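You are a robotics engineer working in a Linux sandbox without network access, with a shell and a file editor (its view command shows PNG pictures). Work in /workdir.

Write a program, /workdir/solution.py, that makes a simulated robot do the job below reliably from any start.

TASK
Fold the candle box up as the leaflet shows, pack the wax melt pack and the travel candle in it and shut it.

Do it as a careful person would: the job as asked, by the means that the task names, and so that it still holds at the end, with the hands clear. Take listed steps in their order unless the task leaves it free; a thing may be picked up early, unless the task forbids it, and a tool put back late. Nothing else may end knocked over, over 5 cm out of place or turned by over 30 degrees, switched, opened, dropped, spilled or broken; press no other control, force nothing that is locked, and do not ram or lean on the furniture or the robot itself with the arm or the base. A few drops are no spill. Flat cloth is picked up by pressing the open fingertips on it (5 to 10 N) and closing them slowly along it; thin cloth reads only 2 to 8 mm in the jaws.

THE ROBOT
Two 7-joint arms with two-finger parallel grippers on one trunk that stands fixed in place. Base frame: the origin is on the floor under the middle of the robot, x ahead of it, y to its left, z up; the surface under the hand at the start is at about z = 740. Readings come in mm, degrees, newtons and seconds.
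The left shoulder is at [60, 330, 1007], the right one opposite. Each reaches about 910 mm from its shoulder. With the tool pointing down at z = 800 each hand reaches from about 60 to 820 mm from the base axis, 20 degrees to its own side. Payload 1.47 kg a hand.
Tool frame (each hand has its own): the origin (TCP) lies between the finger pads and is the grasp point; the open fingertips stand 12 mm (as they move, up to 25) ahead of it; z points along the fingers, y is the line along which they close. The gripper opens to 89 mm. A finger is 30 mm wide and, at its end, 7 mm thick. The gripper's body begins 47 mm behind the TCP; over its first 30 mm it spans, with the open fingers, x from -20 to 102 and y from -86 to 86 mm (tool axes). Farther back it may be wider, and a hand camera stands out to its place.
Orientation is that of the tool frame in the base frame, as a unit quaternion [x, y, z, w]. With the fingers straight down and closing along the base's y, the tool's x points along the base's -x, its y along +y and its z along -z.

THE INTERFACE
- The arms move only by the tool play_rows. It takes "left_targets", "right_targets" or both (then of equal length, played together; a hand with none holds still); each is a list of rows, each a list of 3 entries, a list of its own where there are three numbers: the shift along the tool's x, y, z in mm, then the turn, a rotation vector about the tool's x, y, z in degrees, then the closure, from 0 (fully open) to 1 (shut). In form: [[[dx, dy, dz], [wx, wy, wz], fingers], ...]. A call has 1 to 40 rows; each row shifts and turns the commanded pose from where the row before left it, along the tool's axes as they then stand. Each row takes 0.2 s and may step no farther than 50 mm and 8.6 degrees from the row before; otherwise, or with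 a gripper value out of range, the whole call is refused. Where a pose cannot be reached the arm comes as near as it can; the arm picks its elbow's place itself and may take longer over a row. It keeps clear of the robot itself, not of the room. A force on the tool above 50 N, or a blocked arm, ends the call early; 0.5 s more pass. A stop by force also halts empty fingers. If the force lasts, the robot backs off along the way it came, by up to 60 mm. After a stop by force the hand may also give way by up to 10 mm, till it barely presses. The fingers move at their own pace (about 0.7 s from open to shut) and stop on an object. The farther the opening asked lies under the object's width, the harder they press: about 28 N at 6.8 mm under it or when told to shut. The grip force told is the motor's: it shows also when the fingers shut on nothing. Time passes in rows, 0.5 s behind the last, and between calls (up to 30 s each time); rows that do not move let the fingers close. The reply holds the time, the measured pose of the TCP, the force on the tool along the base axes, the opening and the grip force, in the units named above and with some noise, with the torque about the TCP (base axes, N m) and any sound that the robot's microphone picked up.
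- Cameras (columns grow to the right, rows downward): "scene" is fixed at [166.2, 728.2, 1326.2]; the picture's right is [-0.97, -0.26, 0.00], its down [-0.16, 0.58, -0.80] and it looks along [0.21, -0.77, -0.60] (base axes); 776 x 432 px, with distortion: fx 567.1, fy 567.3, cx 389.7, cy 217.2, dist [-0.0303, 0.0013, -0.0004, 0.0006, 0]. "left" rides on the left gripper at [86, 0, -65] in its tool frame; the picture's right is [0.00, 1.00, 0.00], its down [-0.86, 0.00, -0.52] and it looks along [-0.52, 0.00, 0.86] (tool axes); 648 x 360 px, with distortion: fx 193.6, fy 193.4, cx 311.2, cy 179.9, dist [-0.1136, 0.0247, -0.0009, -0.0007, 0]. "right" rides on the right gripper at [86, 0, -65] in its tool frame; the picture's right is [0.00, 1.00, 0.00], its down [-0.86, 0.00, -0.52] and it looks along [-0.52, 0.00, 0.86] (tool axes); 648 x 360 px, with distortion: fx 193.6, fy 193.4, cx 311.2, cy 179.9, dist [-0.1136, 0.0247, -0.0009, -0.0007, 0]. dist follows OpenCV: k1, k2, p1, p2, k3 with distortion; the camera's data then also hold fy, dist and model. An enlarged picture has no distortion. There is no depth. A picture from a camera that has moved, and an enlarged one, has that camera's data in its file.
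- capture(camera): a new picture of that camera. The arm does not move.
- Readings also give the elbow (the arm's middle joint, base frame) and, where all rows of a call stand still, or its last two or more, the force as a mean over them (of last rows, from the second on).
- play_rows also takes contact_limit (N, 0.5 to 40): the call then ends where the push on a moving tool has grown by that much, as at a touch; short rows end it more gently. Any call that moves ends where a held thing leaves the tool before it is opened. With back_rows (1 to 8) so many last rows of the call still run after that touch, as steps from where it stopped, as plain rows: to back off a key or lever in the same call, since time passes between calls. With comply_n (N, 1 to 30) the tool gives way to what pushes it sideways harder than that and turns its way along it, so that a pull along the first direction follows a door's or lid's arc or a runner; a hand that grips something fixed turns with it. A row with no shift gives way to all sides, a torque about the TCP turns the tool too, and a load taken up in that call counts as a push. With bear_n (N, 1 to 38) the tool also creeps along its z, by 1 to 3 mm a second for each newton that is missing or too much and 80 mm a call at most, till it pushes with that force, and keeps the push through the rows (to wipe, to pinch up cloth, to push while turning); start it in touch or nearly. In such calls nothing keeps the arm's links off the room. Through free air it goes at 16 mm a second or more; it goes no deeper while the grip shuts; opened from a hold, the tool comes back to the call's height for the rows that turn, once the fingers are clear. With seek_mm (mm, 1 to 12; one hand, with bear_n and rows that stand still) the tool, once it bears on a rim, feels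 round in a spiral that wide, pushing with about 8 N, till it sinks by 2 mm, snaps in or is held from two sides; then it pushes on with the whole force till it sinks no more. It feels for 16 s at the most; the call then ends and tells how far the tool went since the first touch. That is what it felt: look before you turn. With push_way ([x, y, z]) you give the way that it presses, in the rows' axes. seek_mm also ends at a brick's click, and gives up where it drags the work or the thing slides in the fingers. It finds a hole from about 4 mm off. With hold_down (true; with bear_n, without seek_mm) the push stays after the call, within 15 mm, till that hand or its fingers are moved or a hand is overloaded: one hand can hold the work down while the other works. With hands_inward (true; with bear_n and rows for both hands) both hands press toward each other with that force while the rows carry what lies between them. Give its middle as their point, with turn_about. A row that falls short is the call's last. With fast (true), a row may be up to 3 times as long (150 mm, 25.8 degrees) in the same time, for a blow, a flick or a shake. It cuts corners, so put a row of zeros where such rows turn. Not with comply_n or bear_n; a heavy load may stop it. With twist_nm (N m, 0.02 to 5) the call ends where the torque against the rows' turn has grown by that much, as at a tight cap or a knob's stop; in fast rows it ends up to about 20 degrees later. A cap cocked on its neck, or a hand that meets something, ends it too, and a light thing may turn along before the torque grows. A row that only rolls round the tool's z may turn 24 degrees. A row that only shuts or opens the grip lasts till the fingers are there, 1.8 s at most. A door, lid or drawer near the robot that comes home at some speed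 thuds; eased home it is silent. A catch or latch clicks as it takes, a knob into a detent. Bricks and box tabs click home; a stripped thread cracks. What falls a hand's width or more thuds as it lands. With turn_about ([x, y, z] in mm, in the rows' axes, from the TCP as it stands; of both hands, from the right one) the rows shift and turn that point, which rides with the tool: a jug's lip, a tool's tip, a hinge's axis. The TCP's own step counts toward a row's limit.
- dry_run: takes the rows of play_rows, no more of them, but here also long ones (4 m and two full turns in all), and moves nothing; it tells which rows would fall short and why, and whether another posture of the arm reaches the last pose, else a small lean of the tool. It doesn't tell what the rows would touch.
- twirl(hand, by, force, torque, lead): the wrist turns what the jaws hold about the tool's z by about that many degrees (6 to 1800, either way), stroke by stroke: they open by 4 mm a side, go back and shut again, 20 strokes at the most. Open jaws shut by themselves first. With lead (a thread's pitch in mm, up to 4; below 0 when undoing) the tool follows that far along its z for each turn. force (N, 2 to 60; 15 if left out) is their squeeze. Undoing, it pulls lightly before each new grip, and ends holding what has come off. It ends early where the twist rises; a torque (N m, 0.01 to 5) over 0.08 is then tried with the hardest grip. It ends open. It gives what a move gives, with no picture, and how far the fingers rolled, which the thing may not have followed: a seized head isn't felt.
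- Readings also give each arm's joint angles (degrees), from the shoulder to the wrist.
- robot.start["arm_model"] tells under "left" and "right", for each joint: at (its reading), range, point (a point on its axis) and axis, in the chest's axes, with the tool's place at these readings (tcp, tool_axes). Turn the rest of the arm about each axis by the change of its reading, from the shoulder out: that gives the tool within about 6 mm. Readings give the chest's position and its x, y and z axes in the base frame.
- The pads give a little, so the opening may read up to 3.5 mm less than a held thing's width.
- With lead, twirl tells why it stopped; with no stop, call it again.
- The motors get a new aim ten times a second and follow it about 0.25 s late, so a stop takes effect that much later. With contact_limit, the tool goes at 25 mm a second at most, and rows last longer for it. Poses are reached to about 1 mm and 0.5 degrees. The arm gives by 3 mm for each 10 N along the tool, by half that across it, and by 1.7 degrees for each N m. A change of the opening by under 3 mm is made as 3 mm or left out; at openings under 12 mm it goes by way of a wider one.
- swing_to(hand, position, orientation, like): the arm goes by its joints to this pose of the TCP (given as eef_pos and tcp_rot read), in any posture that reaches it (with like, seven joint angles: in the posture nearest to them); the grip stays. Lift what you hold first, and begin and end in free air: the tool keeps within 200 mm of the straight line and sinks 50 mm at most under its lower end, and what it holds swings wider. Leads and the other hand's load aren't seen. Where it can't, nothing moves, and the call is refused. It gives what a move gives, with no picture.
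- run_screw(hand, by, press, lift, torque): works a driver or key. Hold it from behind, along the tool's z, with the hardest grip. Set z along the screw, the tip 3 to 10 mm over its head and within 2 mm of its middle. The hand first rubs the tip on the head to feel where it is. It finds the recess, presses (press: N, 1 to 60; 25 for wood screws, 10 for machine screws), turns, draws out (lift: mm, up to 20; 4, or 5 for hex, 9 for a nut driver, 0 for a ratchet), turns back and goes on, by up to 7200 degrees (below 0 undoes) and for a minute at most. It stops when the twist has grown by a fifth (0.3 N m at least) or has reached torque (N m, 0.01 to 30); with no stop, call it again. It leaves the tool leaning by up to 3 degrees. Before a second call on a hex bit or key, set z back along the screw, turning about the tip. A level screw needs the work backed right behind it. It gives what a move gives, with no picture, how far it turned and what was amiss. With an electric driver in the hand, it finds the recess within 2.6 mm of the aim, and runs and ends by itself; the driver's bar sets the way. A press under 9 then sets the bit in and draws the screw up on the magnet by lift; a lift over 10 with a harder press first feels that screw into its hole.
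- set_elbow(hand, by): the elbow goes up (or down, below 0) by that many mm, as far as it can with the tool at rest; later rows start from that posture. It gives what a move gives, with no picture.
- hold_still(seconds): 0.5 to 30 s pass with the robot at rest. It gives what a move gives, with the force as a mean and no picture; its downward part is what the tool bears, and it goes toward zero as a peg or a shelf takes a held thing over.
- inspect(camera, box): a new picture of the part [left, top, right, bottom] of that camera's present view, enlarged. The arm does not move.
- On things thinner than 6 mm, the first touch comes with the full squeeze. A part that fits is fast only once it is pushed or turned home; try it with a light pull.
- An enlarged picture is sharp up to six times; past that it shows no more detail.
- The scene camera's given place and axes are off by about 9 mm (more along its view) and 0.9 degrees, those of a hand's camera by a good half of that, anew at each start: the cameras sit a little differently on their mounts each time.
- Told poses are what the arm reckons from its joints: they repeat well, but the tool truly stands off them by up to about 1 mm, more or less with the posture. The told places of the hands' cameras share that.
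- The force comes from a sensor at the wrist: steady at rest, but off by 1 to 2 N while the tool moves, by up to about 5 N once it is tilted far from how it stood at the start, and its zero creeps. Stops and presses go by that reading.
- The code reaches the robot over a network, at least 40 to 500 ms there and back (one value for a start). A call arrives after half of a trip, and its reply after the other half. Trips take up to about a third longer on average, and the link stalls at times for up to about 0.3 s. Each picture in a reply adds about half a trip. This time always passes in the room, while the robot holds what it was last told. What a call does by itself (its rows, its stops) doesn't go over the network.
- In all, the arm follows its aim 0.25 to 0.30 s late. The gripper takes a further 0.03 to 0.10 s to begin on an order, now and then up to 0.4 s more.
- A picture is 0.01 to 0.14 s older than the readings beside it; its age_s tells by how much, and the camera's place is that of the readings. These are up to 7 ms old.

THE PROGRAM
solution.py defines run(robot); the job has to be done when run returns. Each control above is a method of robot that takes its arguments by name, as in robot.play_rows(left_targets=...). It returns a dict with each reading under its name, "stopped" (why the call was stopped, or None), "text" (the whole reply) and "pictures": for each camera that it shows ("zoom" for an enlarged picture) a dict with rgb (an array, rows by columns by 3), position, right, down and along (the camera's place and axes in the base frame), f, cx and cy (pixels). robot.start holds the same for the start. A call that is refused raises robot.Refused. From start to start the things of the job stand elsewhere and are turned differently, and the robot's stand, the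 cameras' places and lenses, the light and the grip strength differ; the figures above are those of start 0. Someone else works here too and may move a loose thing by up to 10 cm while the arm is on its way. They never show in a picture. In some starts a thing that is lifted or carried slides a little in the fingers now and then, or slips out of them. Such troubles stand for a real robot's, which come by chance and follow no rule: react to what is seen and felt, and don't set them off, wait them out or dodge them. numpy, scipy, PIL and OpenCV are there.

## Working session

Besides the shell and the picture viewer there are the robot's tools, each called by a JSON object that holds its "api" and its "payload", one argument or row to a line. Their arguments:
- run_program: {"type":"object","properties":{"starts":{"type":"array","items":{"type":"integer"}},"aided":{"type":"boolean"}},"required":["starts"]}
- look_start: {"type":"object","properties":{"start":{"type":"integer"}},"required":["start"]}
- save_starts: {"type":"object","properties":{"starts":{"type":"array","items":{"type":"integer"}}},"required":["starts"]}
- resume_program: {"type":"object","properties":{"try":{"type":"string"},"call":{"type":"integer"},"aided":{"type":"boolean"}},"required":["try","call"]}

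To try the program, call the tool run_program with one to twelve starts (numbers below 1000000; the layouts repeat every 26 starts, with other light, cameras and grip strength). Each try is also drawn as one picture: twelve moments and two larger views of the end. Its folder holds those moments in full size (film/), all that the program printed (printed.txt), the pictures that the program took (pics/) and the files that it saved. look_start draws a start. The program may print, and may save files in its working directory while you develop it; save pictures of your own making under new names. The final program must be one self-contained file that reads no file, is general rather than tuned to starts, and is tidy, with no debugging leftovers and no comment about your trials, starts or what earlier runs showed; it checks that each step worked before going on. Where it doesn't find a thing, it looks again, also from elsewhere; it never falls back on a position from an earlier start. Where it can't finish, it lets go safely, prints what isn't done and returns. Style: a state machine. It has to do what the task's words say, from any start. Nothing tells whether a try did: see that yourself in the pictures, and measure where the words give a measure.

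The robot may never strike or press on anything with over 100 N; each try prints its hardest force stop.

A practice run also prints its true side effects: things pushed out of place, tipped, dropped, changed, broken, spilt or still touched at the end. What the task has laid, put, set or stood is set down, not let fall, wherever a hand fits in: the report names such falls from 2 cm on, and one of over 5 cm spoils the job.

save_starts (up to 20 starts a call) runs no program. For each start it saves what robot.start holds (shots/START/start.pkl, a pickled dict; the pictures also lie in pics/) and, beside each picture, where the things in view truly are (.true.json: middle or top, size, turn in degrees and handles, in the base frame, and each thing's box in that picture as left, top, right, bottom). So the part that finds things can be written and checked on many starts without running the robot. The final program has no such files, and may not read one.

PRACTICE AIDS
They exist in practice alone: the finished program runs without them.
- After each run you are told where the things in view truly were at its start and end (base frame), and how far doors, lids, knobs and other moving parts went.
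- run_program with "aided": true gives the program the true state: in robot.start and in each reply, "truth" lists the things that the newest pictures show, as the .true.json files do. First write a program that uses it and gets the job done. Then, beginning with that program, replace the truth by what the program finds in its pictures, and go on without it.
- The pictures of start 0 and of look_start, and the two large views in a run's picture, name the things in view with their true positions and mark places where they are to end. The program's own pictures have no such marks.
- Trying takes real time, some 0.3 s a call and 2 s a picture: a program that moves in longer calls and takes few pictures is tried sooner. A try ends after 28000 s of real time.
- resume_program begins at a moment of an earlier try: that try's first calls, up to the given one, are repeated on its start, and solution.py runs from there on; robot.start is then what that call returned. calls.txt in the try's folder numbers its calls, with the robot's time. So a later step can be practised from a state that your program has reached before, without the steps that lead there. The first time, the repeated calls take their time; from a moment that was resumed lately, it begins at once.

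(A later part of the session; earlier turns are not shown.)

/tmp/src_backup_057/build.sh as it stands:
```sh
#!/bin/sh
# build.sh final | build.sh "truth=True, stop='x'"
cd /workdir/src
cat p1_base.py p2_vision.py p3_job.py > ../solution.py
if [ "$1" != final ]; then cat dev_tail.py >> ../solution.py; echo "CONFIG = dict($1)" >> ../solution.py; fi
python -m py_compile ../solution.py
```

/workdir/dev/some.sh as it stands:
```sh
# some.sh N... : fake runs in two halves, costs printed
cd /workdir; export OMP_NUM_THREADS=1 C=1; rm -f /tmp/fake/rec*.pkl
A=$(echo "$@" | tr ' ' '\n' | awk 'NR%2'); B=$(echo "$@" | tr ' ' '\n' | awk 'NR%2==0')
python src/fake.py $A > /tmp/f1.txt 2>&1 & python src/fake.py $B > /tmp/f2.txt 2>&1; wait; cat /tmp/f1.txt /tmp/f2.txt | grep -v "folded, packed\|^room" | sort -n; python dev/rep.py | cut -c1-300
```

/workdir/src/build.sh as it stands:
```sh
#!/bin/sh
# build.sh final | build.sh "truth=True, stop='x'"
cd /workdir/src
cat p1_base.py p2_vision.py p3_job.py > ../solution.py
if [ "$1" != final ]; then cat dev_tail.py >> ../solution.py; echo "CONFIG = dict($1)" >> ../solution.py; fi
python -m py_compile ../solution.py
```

```bash
cd /workdir; cat src/p2_vision.py
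```

```text
# ---------------------------------------------------------------------------- the things' shapes

HALF = 1.3                      # half the card's thickness; hinges lie this high
FLOOR_X, FLOOR_Y = 69.0, 64.0   # hinge lines round the floor
EAR_Y = 60.7
SIDE, WALL, WALL_TOP = 39.5, 39.0, 7.0
LID_X, LID, FLAP = 64.4, 118.0, 30.0
FRONT_MIDDLE = -60.5            # middle of the doubled front wall

Panel = namedtuple("Panel", "name parent hinge outward outline")


def symmetric(*half):
    return [*half, *((-x, y) for x, y in reversed(half))]


def box_panels():
    """The flat blank's convex panels, parents first; each folds upward about its hinge."""
    panels = [
        Panel("floor", None, None, None, symmetric((69, -64), (69, 64))),
        Panel("front", "floor", (0, -64), -Y, symmetric((70.5, -103), (70.5, -64))),
        Panel("top", "front", (0, -103), -Y, symmetric((66, -110), (66, -103))),
        Panel("inner", "top", (0, -110), -Y, symmetric((63, -148), (66, -110))),
        Panel("back", "floor", (0, 64), Y, symmetric((70.5, 64), (70.5, 103))),
        Panel("lid", "back", (0, 103), Y, symmetric((64.4, 103), (64.4, 221))),
        Panel("flap", "lid", (0, 221), Y, symmetric((58.5, 221), (58.5, 236), (47.5, 251)))]
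    wing = [(0, 6), (5, 8), (12, 12), (19, 20), (26, 30), (31, 40), (31, 98), (0, 109)]
    for side, s in (("near", 1), ("far", -1)):
        def flipped(*points):
            return [(s * x, y) for x, y in points]
        panels += [
            Panel(side, "floor", (s * 69, 0), s * X,
                  flipped((69, -60.7), (108.5, -60.7), (108.5, 60.7), (69, 60.7))),
            Panel(side + " front ear", side, (0, -60.7), -Y,
                  flipped((71.5, -60.7), (71.5, -111), (96.5, -111), (106.5, -92), (106.5, -60.7))),
            Panel(side + " back ear", side, (0, 60.7), Y,
                  flipped((71.5, 60.7), (71.5, 107), (97.5, 107), (106.5, 89), (106.5, 60.7))),
            Panel(side + " wing", "lid", (s * 64.4, 0), s * X,
                  flipped(*((64.4 + depth, 103 + along) for depth, along in wing))),
            Panel(side + " tab", "inner", None, None,
                  flipped((19.5, -148), (19.5, -151.3), (56, -151.3), (56, -148)))]
    return panels


def prism(outline, height):
    return np.array([(x, y, z) for z in (0, height) for x, y in outline], float)


PANELS = box_panels()
SLABS = [prism(panel.outline, 2 * HALF) for panel in PANELS]
HINGES = [panel.name for panel in PANELS if panel.hinge is not None]


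def box_axes(box):
    """The box frame's axes; they are left-handed when the lid lies to the robot's left."""
    return turn(UP, box["yaw"]) * (box["mirror"], 1, 1)


def box_solids(box):
    """The panels' corners in the base frame.

    box holds x, y, yaw, mirror, each hinge's angle, how far the floor has risen about the near
    side's hinge, and its pitch about the blank's front end.
    """
    spin, shift = box_axes(box), vec(box["x"], box["y"], TABLE)
    for pivot, tilt in ((-150 * Y, turn(X, box["pitch"])), (vec(FLOOR_X, 0, HALF), turn(Y, box["rise"]))):
        spin, shift = spin @ tilt, shift + spin @ (pivot - tilt @ pivot)
    placed, solids = {None: (spin, shift)}, []
    for panel, slab in zip(PANELS, SLABS):
        spin, shift = placed[panel.parent]
        if panel.hinge is not None:
            angle = box[panel.name] + box["rise"] * (panel.name == "near")
            hinge = vec(*panel.hinge, HALF)
            fold = turn((panel.outward[1], -panel.outward[0], 0), angle)
            spin, shift = spin @ fold, shift + spin @ (hinge - fold @ hinge)
        placed[panel.name] = spin, shift
        solids.append(slab @ spin.T + shift)
    return solids


def rings(*sizes):
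    """Level circles, each given by its radius and height."""
    return np.array([(radius * cosd(angle), radius * sind(angle), height)
                     for radius, height in sizes for angle in range(0, 360, 20)])


# label: the part of the top that is not of the item's colour; slot: its place in the box frame;
# camera: where the hand's camera points there.
Item = namedtuple("Item", "name colour shape label width slot camera")
WAX = Item("wax melt pack", "mint", prism(symmetric((25, -46), (25, 46)), 24), None, 50, (-24, 5), -90)
CANDLE = Item("travel candle", "copper", rings((25, 0), (27, 23), (25.5, 28)), rings((23, 28)), 54, (33, 5), 180)


def wall_form(front, top, inner, sides, ears):
    return {"front": front, "top": top, "inner": inner, "near": sides, "far": sides,
            "near front ear": ears, "far front ear": ears}


def lid_form(back, lid, wings, flap):
    return {"back": back, "lid": lid, "near wing": wings, "far wing": wings, "flap": flap}


# How the front wall may be found while it is being folded, and the lid while it is being shut.
WALL_FLAT, WALL_RAISED = wall_form(2, 0, 0, 76, 83), wall_form(48, 5, 5, 76, 83)
WALL_CURLED, WALL_LOCKED = wall_form(52, 34, 69, 76, 83), wall_form(89, 84, 96, 88, 90)
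SPRUNG_OPEN, WINGS_IN = lid_form(50, 35, 55, 54), lid_form(90, 70, 86, 54)
FLAP_OUTSIDE, FLAP_IN = lid_form(87, 81, 86, 52), lid_form(87, 89, 86, 89)


# ---------------------------------------------------------------------------- seeing

CANVAS = (820, 440)
CELL = 4.0
PLAN = np.stack(np.meshgrid(np.arange(100, 820, CELL), np.arange(-560, 640, CELL), [TABLE],
                            indexing="ij"), -1)[:, :, 0]


class Camera:
    """A hand camera: its lens, the table's colour in it and how it truly sits on its mount."""

    def __init__(self, picture):
        self.focal, self.centre = picture["f"], (vec(*CANVAS) - 1) / 2
        lens = np.array([[picture["f"], 0, picture["cx"]],
                         [0, picture.get("fy", picture["f"]), picture["cy"]], [0, 0, 1]])
        ideal = np.array([[self.focal, 0, self.centre[0]], [0, self.focal, self.centre[1]], [0, 0, 1]])
        self.maps = cv2.initUndistortRectifyMap(lens, np.array(picture.get("dist", np.zeros(5))), None,
                                                ideal, CANVAS, cv2.CV_32FC1)
        self.error = np.zeros(6)
        self.white = None


class View:
    """A picture without distortion, its colours told apart relative to the table's."""

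    def __init__(self, camera, picture, solids):
        self.camera = camera
        self.position = np.array(picture["position"], float)
        self.axes = np.array([picture[key] for key in ("right", "down", "along")], float)
        raw = np.asarray(picture["rgb"], np.float32)
        rgb = cv2.remap(cv2.GaussianBlur(raw, (0, 0), 0.7), *camera.maps, cv2.INTER_LINEAR)
        inside = cv2.remap(np.ones(raw.shape[:2], np.float32), *camera.maps, cv2.INTER_LINEAR) > 0.99
        in_front = [solid for solid in solids if self.local(solid)[:, 2].min() > 10]
        self.seen = inside & (self.draw(in_front) == 0)
        if camera.white is None:
            table = self.sample(rgb * self.seen[..., None], PLAN[55:115, 75:225]).reshape(-1, 3)
            pale = table.min(axis=1)
            camera.white = np.median(table[pale >= np.percentile(pale[pale > 0], 60)], axis=0) + 2
        self.rgb = (rgb + 2) / camera.white
        red, self.light, blue = np.log(self.rgb).transpose(2, 0, 1)
        ruddy, warm = red - self.light, self.light - blue
        brown = ruddy > 0.07 - 0.028 * self.light
        self.card = self.seen & brown & (warm < 0.55) & (ruddy < 0.32) & (self.light > -1.9)
        self.bare = self.seen & ~brown & (self.light > -1.3)
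        self.cloth = (warm > 0.5) | (ruddy < -0.13)
        green = cv2.GaussianBlur(warm / 2 - ruddy, (0, 0), 1.0)
        off_cloth = cv2.blur(np.float32(self.cloth), (11, 11)) < 0.25
        self.colours = {"mint": (green > 0.035) & off_cloth & (self.light > -1.3),
                        "copper": (ruddy > np.maximum(0.11, 0.85 * warm + 0.02)) & (warm > 0.04) & (self.light > -1.8)}

    def local(self, points):
        local = (points - self.position) @ self.axes.T
        error = self.camera.error
        return local @ cv2.Rodrigues(np.radians(error[3:]))[0].T + error[:3]

    def project(self, points):
        local = self.local(points)
        return local[..., :2] / np.maximum(local[..., 2:], 10) * self.camera.focal + self.camera.centre

    def sample(self, image, points):
        return self.lookup(image, self.project(points))

    @staticmethod
    def lookup(image, pixels):
        return cv2.remap(image.astype(np.float32, copy=False), pixels.astype(np.float32), None,
                         cv2.INTER_LINEAR)

    def draw(self, solids):
        """The mask that convex solids cover."""
        mask = np.zeros(CANVAS[::-1], np.uint8)
        for solid in solids:
            corners = np.round(np.clip(self.project(solid), -4000, 4000) * 8).astype(np.int32)
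            cv2.fillConvexPoly(mask, cv2.convexHull(corners), 1, shift=3)
        return mask

    def outline(self, solids):
        """Points on the solids' common silhouette: two corners, the share between, the normal.

        The normal is the unit of later measures: a pixel long, or a millimetre where that is more.
        """
        rows, first = [], 0
        for solid in solids:
            pixels, depths = self.project(solid), self.local(solid)[:, 2]
            if depths.min() > 15:
                hull = cv2.convexHull(pixels.astype(np.float32), returnPoints=False).ravel()
                for a, b in zip(hull, np.roll(hull, -1)):
                    edge = pixels[b] - pixels[a]
                    length = np.linalg.norm(edge)
                    count = int(min(length, np.linalg.norm(solid[b] - solid[a])) / 3)
                    for share in (np.arange(count) + 0.5) / max(count, 1):
                        size = max(1, self.camera.focal * ((1 - share) / depths[a] + share / depths[b]))
                        rows.append((first + a, first + b, share, *(size / length * vec(edge[1], -edge[0]))))
            first += len(solid)
        rows = np.array(rows).reshape(-1, 5)
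        if len(rows):
            beyond = self.trace(np.vstack(solids), rows) + 2 * rows[:, 3:]
            rows = rows[self.lookup(self.draw(solids), beyond[None])[0] < 0.2]
        return rows

    def trace(self, corners, rows):
        pixels = self.project(corners)
        a, b = pixels[rows[:, 0].astype(int)], pixels[rows[:, 1].astype(int)]
        return a + rows[:, 2:3] * (b - a)

    def edges(self, pixels, normals, span):
        """How far along each normal the card ends (nan if it doesn't), and where that can be told."""
        reach = np.arange(-span, span + 0.1, 0.5)
        lines = pixels[:, None] + reach[:, None] * normals[:, None]
        card, bare = self.lookup(self.card, lines), self.lookup(self.bare, lines)
        drop = cv2.blur(card[:, :-1] * bare[:, 1:], (3, 1))
        middle = reach[np.argmax(drop * (1 - 0.01 * np.abs(reach[1:])), axis=1)] + 0.25
        close = pixels[:, None] + (middle[:, None] + np.arange(-3, 3.1, 0.5))[..., None] * normals[:, None]
        tint = self.lookup(self.rgb[..., 0] - self.rgb[..., 1], close)
        inner, outer = tint[:, :2].mean(axis=1), tint[:, -2:].mean(axis=1)
        share = np.clip((tint - outer[:, None]) / np.maximum(inner - outer, 1e-3)[:, None], 0, 1)
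        offset = middle - 3.25 + 0.5 * share.sum(axis=1)
        clean = ((drop.max(axis=1) > 0.1) & (inner - outer > 0.012)
                 & (self.lookup(self.bare, close[:, -3:]).min(axis=1) > 0.5))
        telling = (card + bare)[:, np.abs(reach) <= 3].min(axis=1) > 0.5
        return np.where(clean, offset, np.nan), telling


def climb(score, guess, steps, rounds):
    """Pattern search over the entries named in steps, halving them after each round."""
    best, top = dict(guess), score(guess)
    for scale in 0.5 ** np.arange(rounds):
        for _ in range(6):
            before = top
            for key, sign in product(steps, (1, -1)):
                trial = {**best, key: best[key] + sign * scale * steps[key]}
                value = score(trial)
                if value > top:
                    best, top = trial, value
            if top == before:
                break
    return best, top


def find_blank(views):
    """The flat blank's rough x, y and yaw anywhere on the table, and how well it matches."""
    evidence = sum(view.sample(view.card.astype(int) - view.bare, PLAN) for view in views) / len(views)
    evidence = np.pad(evidence, 70).astype(np.float32)
    best = (-np.inf, 0, 0, 0)
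    for yaw in range(0, 360, 4):
        shape = np.zeros((141, 141), np.uint8)
        for slab in SLABS:
            corners = (slab @ turn(UP, yaw).T)[:, 1::-1] / CELL + 70
            cv2.fillConvexPoly(shape, cv2.convexHull(np.round(corners * 8).astype(np.int32)), 1, shift=3)
        template = 2.0 * shape - cv2.dilate(shape, np.ones((9, 9), np.uint8))
        match = cv2.matchTemplate(evidence, template.astype(np.float32), cv2.TM_CCORR)
        cell = np.unravel_index(match.argmax(), match.shape)
        best = max(best, (match[cell] / np.abs(template).sum(), *PLAN[cell][:2], yaw))
    return best


def match_box(views, box, steps):
    """Coarse fit: lays the box over as much card and as little bare table as it can."""
    evidence = [view.card.astype(np.float32) - view.bare for view in views]

    def score(trial):
        solids = box_solids(trial)
        return sum(cv2.mean(image * view.draw(solids))[0] for view, image in zip(views, evidence))
    return climb(score, box, steps, 4)[0]


Fit = namedtuple("Fit", "box agreement doubt")


def fit_box(views, box, spread, cameras=(), spans=(9, 6, 4, 3, 3)):
    """Fine fit of the box's silhouette to the card's edges.

    spread gives the entries that may change, each with its prior deviation. The mounts of the
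    cameras named are fitted along with them. The result tells the share of each view's
    silhouette that lies on an edge, and each entry's remaining deviation.
    """
    keys, prior, box = list(spread), box, dict(box)
    deviation = np.r_[[spread[key] for key in keys], np.tile([5, 5, 5, 0.6, 0.6, 0.6], len(cameras))]
    for span in spans:
        solids = box_solids(box)
        corners = np.vstack(solids)
        nudged = [np.vstack(box_solids({**box, key: box[key] + 0.1})) for key in keys]
        normal_matrix = np.diag(deviation ** -2.0)
        pull = np.concatenate([[prior[key] - box[key] for key in keys],
                               *(-camera.error for camera in cameras)]) / deviation ** 2
        agreement = []
        for view in views:
            rows = view.outline(solids)
            if len(rows) < 10:
                continue
            pixels, normals = view.trace(corners, rows), rows[:, 3:]
            moved = [view.trace(other, rows) for other in nudged]
            for camera, i in product(cameras, range(6)):
                camera.error[i] += 0.1
                moved.append(view.trace(corners, rows))
                camera.error[i] -= 0.1
            slopes = (((np.array(moved) - pixels) * normals).sum(axis=2) / (normals ** 2).sum(axis=1)).T / 0.1
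            offsets, telling = view.edges(pixels, normals, span)
            found = np.isfinite(offsets)
            offsets = np.where(found, offsets, 0)
            weights = found / (1 + (offsets / (span / 3.5)) ** 2) ** 2 / 1.5 ** 2
            normal_matrix += slopes.T @ (slopes * weights[:, None])
            pull += slopes.T @ (weights * offsets)
            agreement.append(((found & telling & (np.abs(offsets) < 1.8)).sum(), telling.sum()))
        covariance = np.linalg.inv(normal_matrix)
        change = covariance @ pull
        for key, value in zip(keys, change):
            box[key] += value
        for camera, value in zip(cameras, change[len(keys):].reshape(-1, 6)):
            camera.error += value
    return Fit(box, np.array(agreement).reshape(-1, 2), dict(zip(keys, np.sqrt(np.diag(covariance)))))


def placed(shape, place):
    return shape @ turn(UP, place["yaw"]).T + (place["x"], place["y"], place["z"])


def find_item(item, views, region, base=TABLE):
    """The item's x, y and yaw within a region of the plan, or None if it isn't to be seen there."""
    masks = [view.colours[item.colour] & view.seen for view in views]
    known = [mask | view.card | (view.seen & (view.light > -1.1)) for view, mask in zip(views, masks)]
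    halfway = PLAN + UP * (base - TABLE + item.shape[:, 2].mean())
    plan = sum(view.sample(mask, halfway) for view, mask in zip(views, masks))
    density = (cv2.GaussianBlur(plan, (0, 0), 5) - cv2.GaussianBlur(plan, (0, 0), 12)) * region

    def overlap(place):
        both = either = 0
        solid = placed(item.shape, place)
        for view, coloured, telling in zip(views, masks, known):
            inner = view.draw([solid]) > 0
            outer = view.draw([1.8 * solid - 0.8 * solid.mean(axis=0)]) > 0
            if item.label is not None:
                inner &= view.draw([placed(item.label, place)]) == 0
            both += np.count_nonzero(inner & coloured)
            either += np.count_nonzero((inner & telling) | (outer & coloured))
        return both / (either + 30)

    if item is CANDLE:
        steps, offsets = {"x": 6, "y": 6}, list(product(range(-27, 28, 9), range(-27, 28, 9), [0]))
    else:
        steps, offsets = {"x": 12, "y": 12, "yaw": 12}, list(product([0], [0], range(0, 180, 20)))
    best, top = None, 0.45
    for _ in range(6):
        cell = np.unravel_index(density.argmax(), density.shape)
        if density[cell] < 0.02:
            break
        cv2.circle(density, (int(cell[1]), int(cell[0])), 15, 0, cv2.FILLED)
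        x, y, _ = PLAN[cell]
        seeds = [{"x": x + dx, "y": y + dy, "z": base, "yaw": yaw} for dx, dy, yaw in offsets]
        place, value = climb(overlap, max(seeds, key=overlap), steps, 5)
        corners = placed(item.shape, place)[None]
        if value > top and max(view.sample(view.seen, corners).mean() for view in views) > 0.8:
            best, top = place, value
    return best


def cloth_plan(views):
    """The cells of the plan that most views show under cloth."""
    votes = sum(view.sample(view.cloth & view.seen, PLAN) for view in views)
    voters = sum(view.sample(view.seen & (view.light > -1.3), PLAN) for view in views)
    return votes > 0.6 * voters + 0.1


def work_area(views, box):
    """The x of the table's front edge, and the y of the cloths on both sides of the blank."""
    middle = np.abs(PLAN[0, :, 1] - box["y"]) < 250
    steps = 0
    for view in views:
        light = view.sample(view.light, PLAN)
        seen = cv2.erode(view.sample(view.seen & ~view.card, PLAN), np.ones((5, 5))) > 0.99
        steps = steps + (np.clip(light[2:] - light[:-2], -0.3, 0.3) * (seen[2:] & seen[:-2]))[:, middle]
    ahead = PLAN[1:-1, 0, 0]
    edge = ahead[np.argmax(steps.sum(axis=1) * (ahead < box["x"]))]
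    band = (PLAN[:, 0, 0] > edge + 20) & (PLAN[:, 0, 0] < edge + 220)
    taken = PLAN[0, cloth_plan(views)[band].sum(axis=0) >= 4, 1]
    right = max(taken[taken < box["y"] - 100], default=box["y"] - 320)
    left = min(taken[taken > box["y"] + 100], default=box["y"] + 320)
    return edge, right, left


def find_snag(views, box):
    """Where to pinch a cloth that lies on the blank's end; None if the blank is free."""
    card = np.zeros(PLAN.shape[:2], np.uint8)
    for solid in box_solids(box):
        cells = np.round((solid - PLAN[0, 0])[:, 1::-1] / CELL).astype(np.int32)
        cv2.fillConvexPoly(card, cv2.convexHull(cells), 1)
    cloth = np.uint8(cloth_plan(views))
    solid = CELL * cv2.distanceTransform(cloth, cv2.DIST_L2, 5) >= 12
    distance = CELL * (cv2.distanceTransform(1 - card, cv2.DIST_L2, 5) - cv2.distanceTransform(card, cv2.DIST_L2, 5))
    if not solid.any() or distance[solid].min() > 18:
        return None
    return PLAN[solid & (distance < distance[solid].min() + 5)].mean(axis=0)
```

```bash
cd /workdir; cat src/dev_tail.py; cat src/fake.py; time sh dev/some.sh 13 20
```

```text
# ============================================================================ DEV HARNESS
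import pickle, time, os, traceback
np.set_printoptions(precision=1, suppress=True, linewidth=250)
SHORT = {'left side':'LS','right side':'RS','left front ear':'LFE','right front ear':'RFE','left back ear':'LBE','right back ear':'RBE','front wall':'FW','wall top':'WT','inner wall':'IW','back wall':'BW','lid':'LID','left lid wing':'LW','right lid wing':'RW','lid flap':'FL'}
def hinge_of(name, m):
    near, far = ('right', 'left') if m > 0 else ('left', 'right')
    n = name.replace(near, 'near').replace(far, 'far').replace(' side', '').replace('lid wing', 'wing').replace('lid flap', 'flap')
    return {'front wall': 'front', 'wall top': 'top', 'inner wall': 'inner', 'back wall': 'back'}.get(n, n)
_fit_box = fit_box; FITS = []
def fit_box(*a, **k):
    FITS.append(_fit_box(*a, **k)); return FITS[-1]
class Dev(Job):
    last = property(lambda s: max(FITS, key=lambda f: np.divide(*f.agreement.sum(axis=0) + (0, 30))))
    TRUTH = False; STOP = None
    def __init__(s, robot):
        s.lines = []; s.n = 0; s.truth = {}; s.shown = {}; s.state = '-'; s.t0 = time.time(); s.shots = []; s.nlook = 0
        for t in robot.start.get('truth') or []: s.truth[t['name']] = t
        Job.__init__(s, robot)
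    def log(s, *a):
        s.lines.append(re.sub(r'\. ', ' ', re.sub(r'\[ +', '[', re.sub(r' +', ' ', ' '.join(str(x) for x in a)))).replace('.]', ']'))
        open('log.txt', 'w').write('\n'.join(s.lines) + '\n')
    def call(s, control, **k):
        s.n += 1
        q0 = s.readings.get(str(k.get('hand')) + '_joint angles')
        try: r = Job.call(s, control, **k)
        except Failed as e: s.log('#%d' % s.n, control, 'REFUSED', e); s.n -= 1; raise
        s.cur = {t['name']: t for t in r.get('truth') or []}; s.truth.update(s.cur)
        if control == 'capture':
            s.shots.append({a: b for a, b in s.readings.items() if a not in ('pictures', 'arm_model')} | {'picture': r['pictures'][k['camera']], 'camera': k['camera']})
            return r
        out = []
        for name, v in s.cur.items():
            if 'now' in v and name[11:] in SHORT:
                key = SHORT[name[11:]]
                if abs(v['now'] - s.shown.get(key, 0)) >= 1.5: out.append('%s=%.0f' % (key, v['now'])); s.shown[key] = v['now']
        fs = bs = ''
        for name in ('yellow t-shirt', 'towel', 'box leaflet', 'wax melt pack', 'travel candle'):
            if name in s.cur:
                c = vec(*s.cur[name]['centre'])
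                if np.abs(c - s.shown.setdefault('_' + name, c)).max() > 3: out.append('%s%s' % (name[-6:], c.round().astype(int))); s.shown['_' + name] = c
        tee = s.cur.get('yellow t-shirt')
        if tee and 'own_corners' in tee:
            c = np.array(tee['own_corners'], float); c0 = s.shown.setdefault('_c0', c); d = np.linalg.norm(c - c0, axis=1)
            if np.abs(d - s.shown.setdefault('_cd', d)).max() > 5: out.append('tee%s' % d.round().astype(int)); s.shown['_cd'] = d
        if 'mirror' in s.box:
            b = s.cur.get('candle box')
            if b:
                v = np.r_[s.to_box(vec(*b['centre'])) - (0, 0, 1.3), (b['yaw'] - s.box['yaw'] + 180) % 360 - 180, b['tilt']]
                if np.abs(v).max() > 1.6: bs = 'box%s' % v.round().astype(int)
            for h in (s.front, s.rear):
                if np.linalg.norm(h.force) > 1.5: fs += ' %s%s@%s' % ('F' if h is s.front else 'K', s.push(h), s.tip(h).round().astype(int))
                if 1 < h.width < 12 or (h.width > 12 and h.read('gripper_force') > 3): fs += ' w%.1f' % h.width
        for h in s.hands:
            mg = np.minimum(h.joints - h.chain.low, h.chain.high - h.joints)
            if (mg.min() < 8 or abs(h.joints[5]) < 15) and (h.name + '_targets' in k): fs += ' %sq%s' % (h.name[0], h.joints.round().astype(int))
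        extra = [l[:330 if 'short' in l else 130] for l in r['text'].split('\n') if any(w in l for w in ('leant', 'sound', 'heard', 'click', 'short', 'stopped', 'itself'))]
        if any('short' in e for e in extra): extra.append('qL%s qR%s' % (s.left.joints, s.right.joints))
        h = s.right
        if control != 'hold_still' and ('right_targets' in k or k.get('hand') == 'right'):
            _, _, P, A = h.chain.forward(h.joints); m = -P[3, 1] + 85 * abs(A[3, 1]) + 55 - h.chain.side_room
            if m > 15 or any('leant' in e for e in extra): extra.append('WALL+%.0f %s' % (m, h.joints.round()))
        if control == 'swing_to' and (r['stopped'] or np.abs(vec(*k['like']) - r[k['hand'] + '_joint angles']).max() > 12): extra.append('%s -> %s at %s' % (q0, vec(*k['like']), r[k['hand'] + '_joint angles']))
        who = ''.join('F' if h is s.front else 'K' for h in s.hands if h.name + '_targets' in k or k.get('hand') == h.name)
        what = {'play_rows': 'bear' if 'bear_n' in k else '', 'hold_still': 'wait', 'swing_to': 'swing'}[control]
        line = [f for f in traceback.extract_stack() if f.name in STATES or f.name in ('fold_side', 'fold_ears', 'pack', 'lift_far_edge', 'let_go', 'press_tabs_home')]
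        s.log('#%d t%.0f' % (s.n, r['t']), 'L%d' % line[-1].lineno if line else '', who + what, fs, ' '.join(out), bs, '; '.join(extra))
        return r
    def true_box(s):
        t = s.truth; c = t.get('candle box')
        if not c: return None
        b = dict(s.box); m = b.get('mirror', 1)
        for name, v in t.items():
            if 'now' in v and name[11:] in SHORT: b[hinge_of(name[11:], m)] = v['now']
        yaw, o = c['yaw'], vec(*c['centre'][:2]); P, Q = [(0, 0)], [o]
        L = {'left side': (-69, 0), 'right side': (69, 0), 'front wall': (0, -64), 'back wall': (0, 64)}
        if abs(b['back']) < 4 and abs(b['lid']) < 4: L.update({'lid': (0, 103), 'lid flap': (0, 221)})
        for k, p in L.items():
            if 'candle box ' + k in s.fresh: P.append(p); Q.append(s.fresh['candle box ' + k]['pivot'][:2])
        b['rise'] = 0.
        if s.state == 'crease_near_side' and c['tilt'] > 0:
            b['rise'] = float(np.degrees(np.arcsin((c['centre'][2] - 741.3) / 69))); b['near'] = 0.
        P, Q = np.array(P, float), np.array(Q, float); P[:, 0] = m * 69 + (P[:, 0] - m * 69) * cosd(b['rise'])
        if len(P) >= 4:
            H = (P - P.mean(0)).T @ (Q - Q.mean(0)); yaw = np.degrees(np.arctan2(H[0, 1] - H[1, 0], H[0, 0] + H[1, 1]))
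        o = Q.mean(0) - turn(UP, yaw)[:2, :2] @ P.mean(0)
        b.update(x=o[0], y=o[1], yaw=yaw); return b
    def look(s, *hands):
        s.shots = []; before = dict(s.box); views = Job.look(s, *hands); s.fresh = {}
        for shot in s.shots: s.fresh.update({t['name']: t for t in shot.get('truth') or []})
        s.nlook += 1
        pickle.dump(dict(shots=s.shots, state=s.state, box=before, loose=getattr(s, 'loose', None), forms=list(getattr(s, 'forms', ())), true=s.true_box(), truth=s.truth, call=s.n,
                         cams={h.name: (c.error.copy(), c.white) for h, c in s.cameras.items()}), open('look_%03d.pkl' % s.nlook, 'wb'))
        return views
    def compare(s, tag, keys=()):
        t = s.true_box()
        if t is None: return s.log(tag, vec(s.box['x'], s.box['y'], s.box['yaw']), {k: round(s.box[k]) for k in keys})
        d = box_axes(s.box).T @ (s.box['x'] - t['x'], s.box['y'] - t['y'], 0)
        s.log(tag, vec(d[0], d[1], (s.box['yaw'] - t['yaw'] + 180) % 360 - 180), ' '.join('%s %.0f/%.0f' % (k, s.box[k], t[k]) for k in keys))
    def locate(s, *forms, **loose):
        s.loose = loose; s.forms = forms; FITS.clear()
        if not s.TRUTH:
            try: views = Job.locate(s, *forms, **loose)
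            except Failed: s.log('  loc%d %.2f' % (s.nlook, np.divide(*s.last.agreement.sum(0)))); raise
            finally: s.loose = None
            s.compare('  loc%d %.2f' % (s.nlook, np.divide(*s.last.agreement.sum(0))), [*loose, *(k for k in ('near wing', 'flap', 'inner') if forms and k in forms[0])]); return views
        prior = dict(s.box); s.step_back, keep = (lambda: (_ for _ in ()).throw(Failed('unsure'))), s.step_back
        got = []; s.look = lambda *h: got.append(Dev.look(s, *h)) or got[-1]
        try: Job.locate(s, *forms, **loose); s.compare('  shadow%d' % s.nlook, loose)
        except Failed: s.log('  shadow%d unsure' % s.nlook)
        del s.look, s.step_back; s.loose = None
        t = s.true_box(); s.box = prior; s.box.update({k: t[k] for k in ('x', 'y', 'yaw', *loose, *(forms[0] if forms else ()))})
        return got[-1]
    def calibrate(s, views):
        ok = Job.calibrate(s, views); s.compare('calib %s' % ok); s.log(*(c.error for c in s.cameras.values()))
        tp = pickle.load(open('/workdir/dev/trueposes.pkl', 'rb')); s.layout = min(range(26), key=lambda n: np.linalg.norm(np.subtract(tp[n][0][:2], (s.box['x'], s.box['y']))) + abs((tp[n][1] - s.box['yaw'] + 180) % 360 - 180)); s.log('layout', s.layout); return ok
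    def seek(s, item, *hands):
        Job.seek(s, item, *hands); p = s.places[item.name]; t = s.truth.get(item.name)
        if t: s.log('  seek', item.name, vec(p['x'] - t['centre'][0], p['y'] - t['centre'][1], (p['yaw'] - t['yaw'] + 90) % 180 - 90))
    def save(s):
        pickle.dump(dict(box=s.box, items=s.places, packed=s.packed, edge=s.edge, snag=s.snag, cloths=s.cloths, region=s.region, room=s.right.chain.side_room, model={k: s.robot.start.get(k) for k in ('arm_model',)},
                         cams={h.name: (c.error, c.white) for h, c in s.cameras.items()}, joints={h.name: h.joints for h in s.hands}, aims={h.name: tuple(h.aim) for h in s.hands}, state=s.state, n=s.n, truth=s.truth, shown=s.shown), open('state_%03d.pkl' % s.n, 'wb'))
    def restore(s, d):
        s.box, s.edge, s.cloths, s.region, s.right.chain.side_room, s.n = d['box'], d['edge'], d.get('cloths') or (d['middle'] - 262, d['middle'] + 262), d['region'], d['room'], d['n']
        s.box.setdefault('pitch', 0.); s.snag = d.get('snag')
        s.places, s.packed = d['items'], d.get('packed', {'pack_candle': [WAX.name], 'tuck_wings': [WAX.name, CANDLE.name]}.get(d['state'], []))
        s.front, s.rear = s.hands[::s.box['mirror']]; s.truth = d['truth'] | s.truth; s.shown = d['shown']; s.saved = d['cams']
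        if not CONFIG.get('foreign'):
            for h in s.hands: h.aim = Way(*d['aims'][h.name])
    def view(s, hand, picture):
        if hand not in s.cameras and hasattr(s, 'saved'):
            c = s.cameras[hand] = Camera(picture); c.error, c.white = s.saved[hand.name]
        return Job.view(s, hand, picture)
STATES = [k for k, f in vars(Job).items() if callable(f) and f.__code__.co_argcount == 1 and k not in ('run', 'packing_step', 'free_place', 'in_the_way', 'press_tabs_home', 'unpacked')]
def wrap(name):
    def f(s):
        if s.STOP == name: s.log('STOP'); s.state = name; s.save(); return 'done'
        s.state = name; s.log('==', name, '#%d t%.0f real%.0f' % (s.n, s.readings['t'], time.time() - s.t0), '' if s.snag is None else s.snag); s.save()
        fault = CONFIG.get('inject', {}).get(getattr(s, 'layout', None))
        if fault == 'flap_out' and name == 'tuck_flap' and not hasattr(s, 'faulted'):
            s.faulted = True; at = lambda z: s.way((0, -33, z), tool(180), 0); s.script = []
            s.move(s.front, at(130), at(95)); s.move(s.front, at(52), step=4); s.wait(5); s.rise(130, s.front); return 'check_lid'
        try: return getattr(Job, name)(s)
        except Failed as e: s.log('FAILED', e); raise
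    return f
for _k in STATES: setattr(Dev, _k, wrap(_k))
def run(robot):
    Dev.TRUTH, Dev.STOP, Dev.TRIES = CONFIG.get('truth', False), CONFIG.get('stop'), CONFIG.get('tries', 3)
    state = 'survey'
    if 'resume' in CONFIG:
        d = pickle.load(open(CONFIG['resume'], 'rb')); robot.start.update(d['model']); state = CONFIG.get('state', d['state'])
    s = Dev(robot); s.log('wall clock', time.strftime('%H:%M:%S', time.gmtime()))
    if 'resume' in CONFIG: s.restore(d)
    try: s.run(state)
    except Exception: s.log(traceback.format_exc()); raise
    finally: s.log('end real%.0f' % (time.time() - s.t0), time.strftime('%H:%M:%S', time.gmtime()), 'edge', s.edge, s.cloths, {k: round(v) for k, v in s.shown.items() if k[0] != '_'})
"kinematic-only robot: checks reach, strain and code paths for the layouts"
import sys,pickle,json,glob,os
os.makedirs('/tmp/fake',exist_ok=True); os.chdir('/tmp/fake')
exec(open('/workdir/src/p1_base.py').read()+open('/workdir/src/p2_vision.py').read()+open('/workdir/src/p3_job.py').read())
import traceback
if os.environ.get('EXP'): exec(open(os.environ['EXP']).read())
OFF=len((open('/workdir/src/p1_base.py').read()+open('/workdir/src/p2_vision.py').read()).split('\n'))-1
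np.set_printoptions(precision=0,suppress=True,linewidth=200)
tp=pickle.load(open('/workdir/dev/trueposes.pkl','rb'))
EDGE=[200,250,250,300,300,250,300,200,300,250,250,250,200,200,300,300,350,350,250,200,300,300,300,250,350,250]
class Fake:
    class Refused(Exception): pass
    def __init__(s,n):
        s.start=pickle.load(open(f'/workdir/shots/{n%26}/start.pkl','rb')); s.ch={h:Chain(s.start,h) for h in('left','right')}
        s.q={h:np.array(s.start[h+'_joint angles']) for h in s.ch}; s.w={h:88.8 for h in s.ch}; s.t=0; s.cmd={h:s.ch[h].forward(s.q[h])[:2] for h in s.ch}; s.rec=[]; s.bad=[]; s.costs=[]
    def reply(s,text=''):
        r=dict(stopped=None,text=text+'click',t=s.t)
        for h in s.ch:
            p,R,_,_=s.ch[h].forward(s.q[h]); r[h+'_eef_pos']=p; r[h+'_tcp_rot']=Rotation.from_matrix(R).as_quat(); r[h+'_joint angles']=s.q[h]; r[h+'_grip_width']=s.w[h]; r[h+'_contact_force']=[0,0,0]
        return r
    def where(s):
        st=traceback.extract_stack(); f=[f for f in st if f.name in ST][-1]; g=[f for f in st if f.name in ST or f.name in ('fold_side','fold_ears','pack','lift_far_edge')][-1]; return f.name,g.lineno-OFF
    def play_rows(s,**k):
        w=s.where(); n=max(len(k.get(h+'_targets',[])) for h in s.ch); assert n<=40
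        for i in range(n):
            for h in s.ch:
                if h+'_targets' not in k: continue
                d,r,g=k[h+'_targets'][i]
                assert np.linalg.norm(d)<=50 and (np.linalg.norm(r)<=8.6 or np.linalg.norm(r[:2])<.02 and np.linalg.norm(d)<.02),(d,r)
                p,R=s.cmd[h]; s.cmd[h]=(p+R@d,R@Rotation.from_rotvec(r,degrees=True).as_matrix()); s.w[h]=88.8*(1-g)
                q=s.ch[h].solve(Way(*s.cmd[h],0),s.q[h])
                if q is None: s.bad.append((*w,h))
                else: s.q[h]=q
            s.rec.append((*w,s.q['left'].copy(),s.q['right'].copy(),s.w['left'],s.w['right']))
        s.t+=.2*n+.8; return s.reply()
    def hold_still(s,seconds): s.t+=seconds+.3; return s.reply()
    def swing_to(s,hand,position,orientation,like):
        w=s.where(); q0=s.q[hand]
        for t in np.linspace(0,1,12)[1:]:
            s.q[hand]=q0+t*(np.array(like)-q0); s.rec.append((w[0],-w[1],s.q['left'].copy(),s.q['right'].copy(),s.w['left'],s.w['right']))
        s.q[hand]=np.array(like); s.cmd[hand]=(np.array(position),Rotation.from_quat(orientation).as_matrix()); s.t+=7; s.sw.append([f for f in traceback.extract_stack() if f.name in ST][-1].name+hand[0].upper()); return s.reply()
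ST=[k for k,f in vars(Job).items() if callable(f) and f.__code__.co_argcount==1 and k not in('packing_step','free_place','in_the_way','press_tabs_home','unpacked')]+['lifted_draw']
import time
class J(Job):
    TRIES=2
    def __getattribute__(s,k): return (lambda:'done') if k==os.environ.get('STOP') else object.__getattribute__(s,k)
    def locate(s,*f,**k):
        if s.noise: s.box.update({key:s.box[key]+s.rng.normal(0,sd) for key,sd in(('x',1.5),('y',2),('yaw',.6))})
        if f:
            s.nc=getattr(s,'nc',0)+1; s.box.update([WALL_LOCKED,FLAP_OUTSIDE,WINGS_IN,{**FLAP_IN,'lid':85},{**FLAP_IN,'lid':92}][s.nc-1])
        return []
    def check_packed(s,*a): pass
    def flap_hangs_out(s): return s.nc==2
    def look_for_snag(s): s.snag=None
    def look(s,*h): return []
    def require(s,*a): pass
    def push(s,h): return vec(0,0,-50)
    def feel(s,hand,way_at,depth,*a): s.move(hand,way_at(depth)); return depth
    def seek(s,*a): pass
    def survey(s):
        c,yaw=tp[s.n]; s.box.update(x=c[0],y=c[1],yaw=yaw); m=s.box['mirror']=1 if cosd(yaw)<0 else -1
        for sw in(175,270): s.spread_hands(c[0],c[1],sw)
        s.front,s.rear=s.hands[::m]; T={}
        for f in glob.glob(f'/workdir/shots/{s.n}/pics/*.true.json'):
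            j=json.load(open(f))
            for t in (j if isinstance(j,list) else j.get('things',j.get('truth',[]))): T[t['name']]=t
        ry={0:86,17:86,22:86,11:36,20:36,9:T['wax melt pack']['centre'][1]+160}.get(s.n) or T['yellow t-shirt']['centre'][1]-350; mid=ry-24
        s.right.chain.side_room=s.robot.ch['right'].side_room=509-mid; s.edge=EDGE[s.n]; s.middle=mid; s.cloths=(mid-278,mid+272)
        if s.noise: s.cloths=(mid+s.rng.uniform(-306,-256),mid+s.rng.uniform(262,284)); s.right.chain.side_room=506-sum(s.cloths)/2; s.edge+=s.rng.uniform(-3,5)
        for it in(WAX,CANDLE): t=T[it.name]; s.places[it.name]=dict(x=t['centre'][0],y=t['centre'][1],z=740,yaw=t['yaw'])
        SN={2:(-35,211),25:(-69,211),4:(37,229),15:(55,-145),5:(-45,-145),3:(0,-140)}
        if s.n in SN: s.snag=s.to_base((*SN[s.n],0))
        elif s.n in(1,12,23): s.snag=vec(s.edge+136,mid+286,740)
        f=os.environ.get('FROM')
        if f:
            s.box.update(s.work_place(400,90,112),near=77,far=77); s.robot.rec.clear()
            if f.startswith(('pack','tuck')): s.box.update(s.work_place(440,130,95),back=46,flap=54,**WALL_LOCKED,**{'near wing':48,'far wing':48}); s.nc=1
            if f.startswith('tuck'): s.packed=[WAX.name,CANDLE.name]; s.box.update(s.free_place())
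            if f=='crease_lid': s.nc=1
        return f or 'crease_near_side'
    def make_room(s):
        b=dict(s.box); r=Job.make_room(s)
        if s.unpacked(): print('room',s.n,len(s.packed),round(s.box['x']-b['x']),round(s.box['y']-b['y']))
        return r
    def take_course(s,hand,way,courses):
        if os.environ.get('V'): print(s.robot.where() if 0 else [f.lineno-OFF for f in traceback.extract_stack() if f.name in ST or f.name in('fold_side','fold_ears','pack')][-1],hand.name,way.position,*['\n    %.0f %s'%(c.cost,c.swing and c.swing.posture) for c in courses[:int(os.environ['V'])]])
        s.robot.costs.append((s.robot.where()[0],hand.name[0].upper(),courses[0].cost,courses[0].swing is not None))
        Job.take_course(s,hand,way,courses)
def find_item(*a,**k): return None
Hand.width=property(lambda s: float(s.read('grip_width'))+(4 if 45<s.read('grip_width')<51 else 0))
for n in map(int,sys.argv[1:]):
    r=Fake(n); r.sw=[]; j=J(r); j.n=n%26; j.rng=np.random.default_rng(n); j.noise=n>=26; j.run()
    if os.environ.get('C'): print(n,' '.join('%s%s%.0f%s'%(c[0][0]+c[0].split('_')[-2][0] if '_' in c[0] else '',c[1],c[2],'*'*c[3]) for c in r.costs if c[0]!='survey'))
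    pickle.dump(dict(costs=r.costs,rec=r.rec,bad=r.bad,sw=r.sw,t=r.t,middle=j.middle,mirror=j.box['mirror']),open(f'/tmp/fake/rec{n}.pkl','wb'))
13 cnL5 cnR23* fnL28 fnR31* cfL16* cfR10* ffL3 ffR3 ffR17* ffL11 fbL9 fbR9 ffL41* ffR39* ffR31 cfL7* cfR11 cfL8 ccR14* ccL10* ccR6 ccR15 mmR0 mmL3 ppL0 ppR0 ppR6* ppL5 mmR0 mmL2 ttR0 ttR40* ttL34* ccR4 ccL4 rrR23* rrL13* ccR2 ccL1 ttR7 ttL7 ccR2 ccL1 ppL1 ccR1 ccL1
20 cnL20 cnR23* fnL13 fnR13 cfL0 cfR28* cfL13* ffR13 ffL14 ffL22* ffR14* fbR5 fbL5 ffR27* ffL21* ffL37 cfR5* cfL5 cfR1 ccL0 ccR7* ccL2 ccL7 ppL2 ppR9 mmL2 mmR1 ppR0 ppL7 mmL3 mmR2 ttL3 ttL15 ttR14* ccL2 ccR2 rrL10 rrR10* ccL2 ccR1 ttL3 ttR3 ccL2 ccR2 ppR1 ccL2 ccR2
fold_front_wall gap 1 19#20(grip-link:534)
COSTS 832#20(survey R)
2 t 692.8000000000005 swings 13.0
real	0m39.208s
user	1m7.730s
sys	0m0.401s
```

```bash
cd /workdir; sh src/build.sh final; awk 'length>120' solution.py | wc -l; wc -l solution.py; cp solution.py dev/final083.py
```

```text
0
1847 solution.py
```

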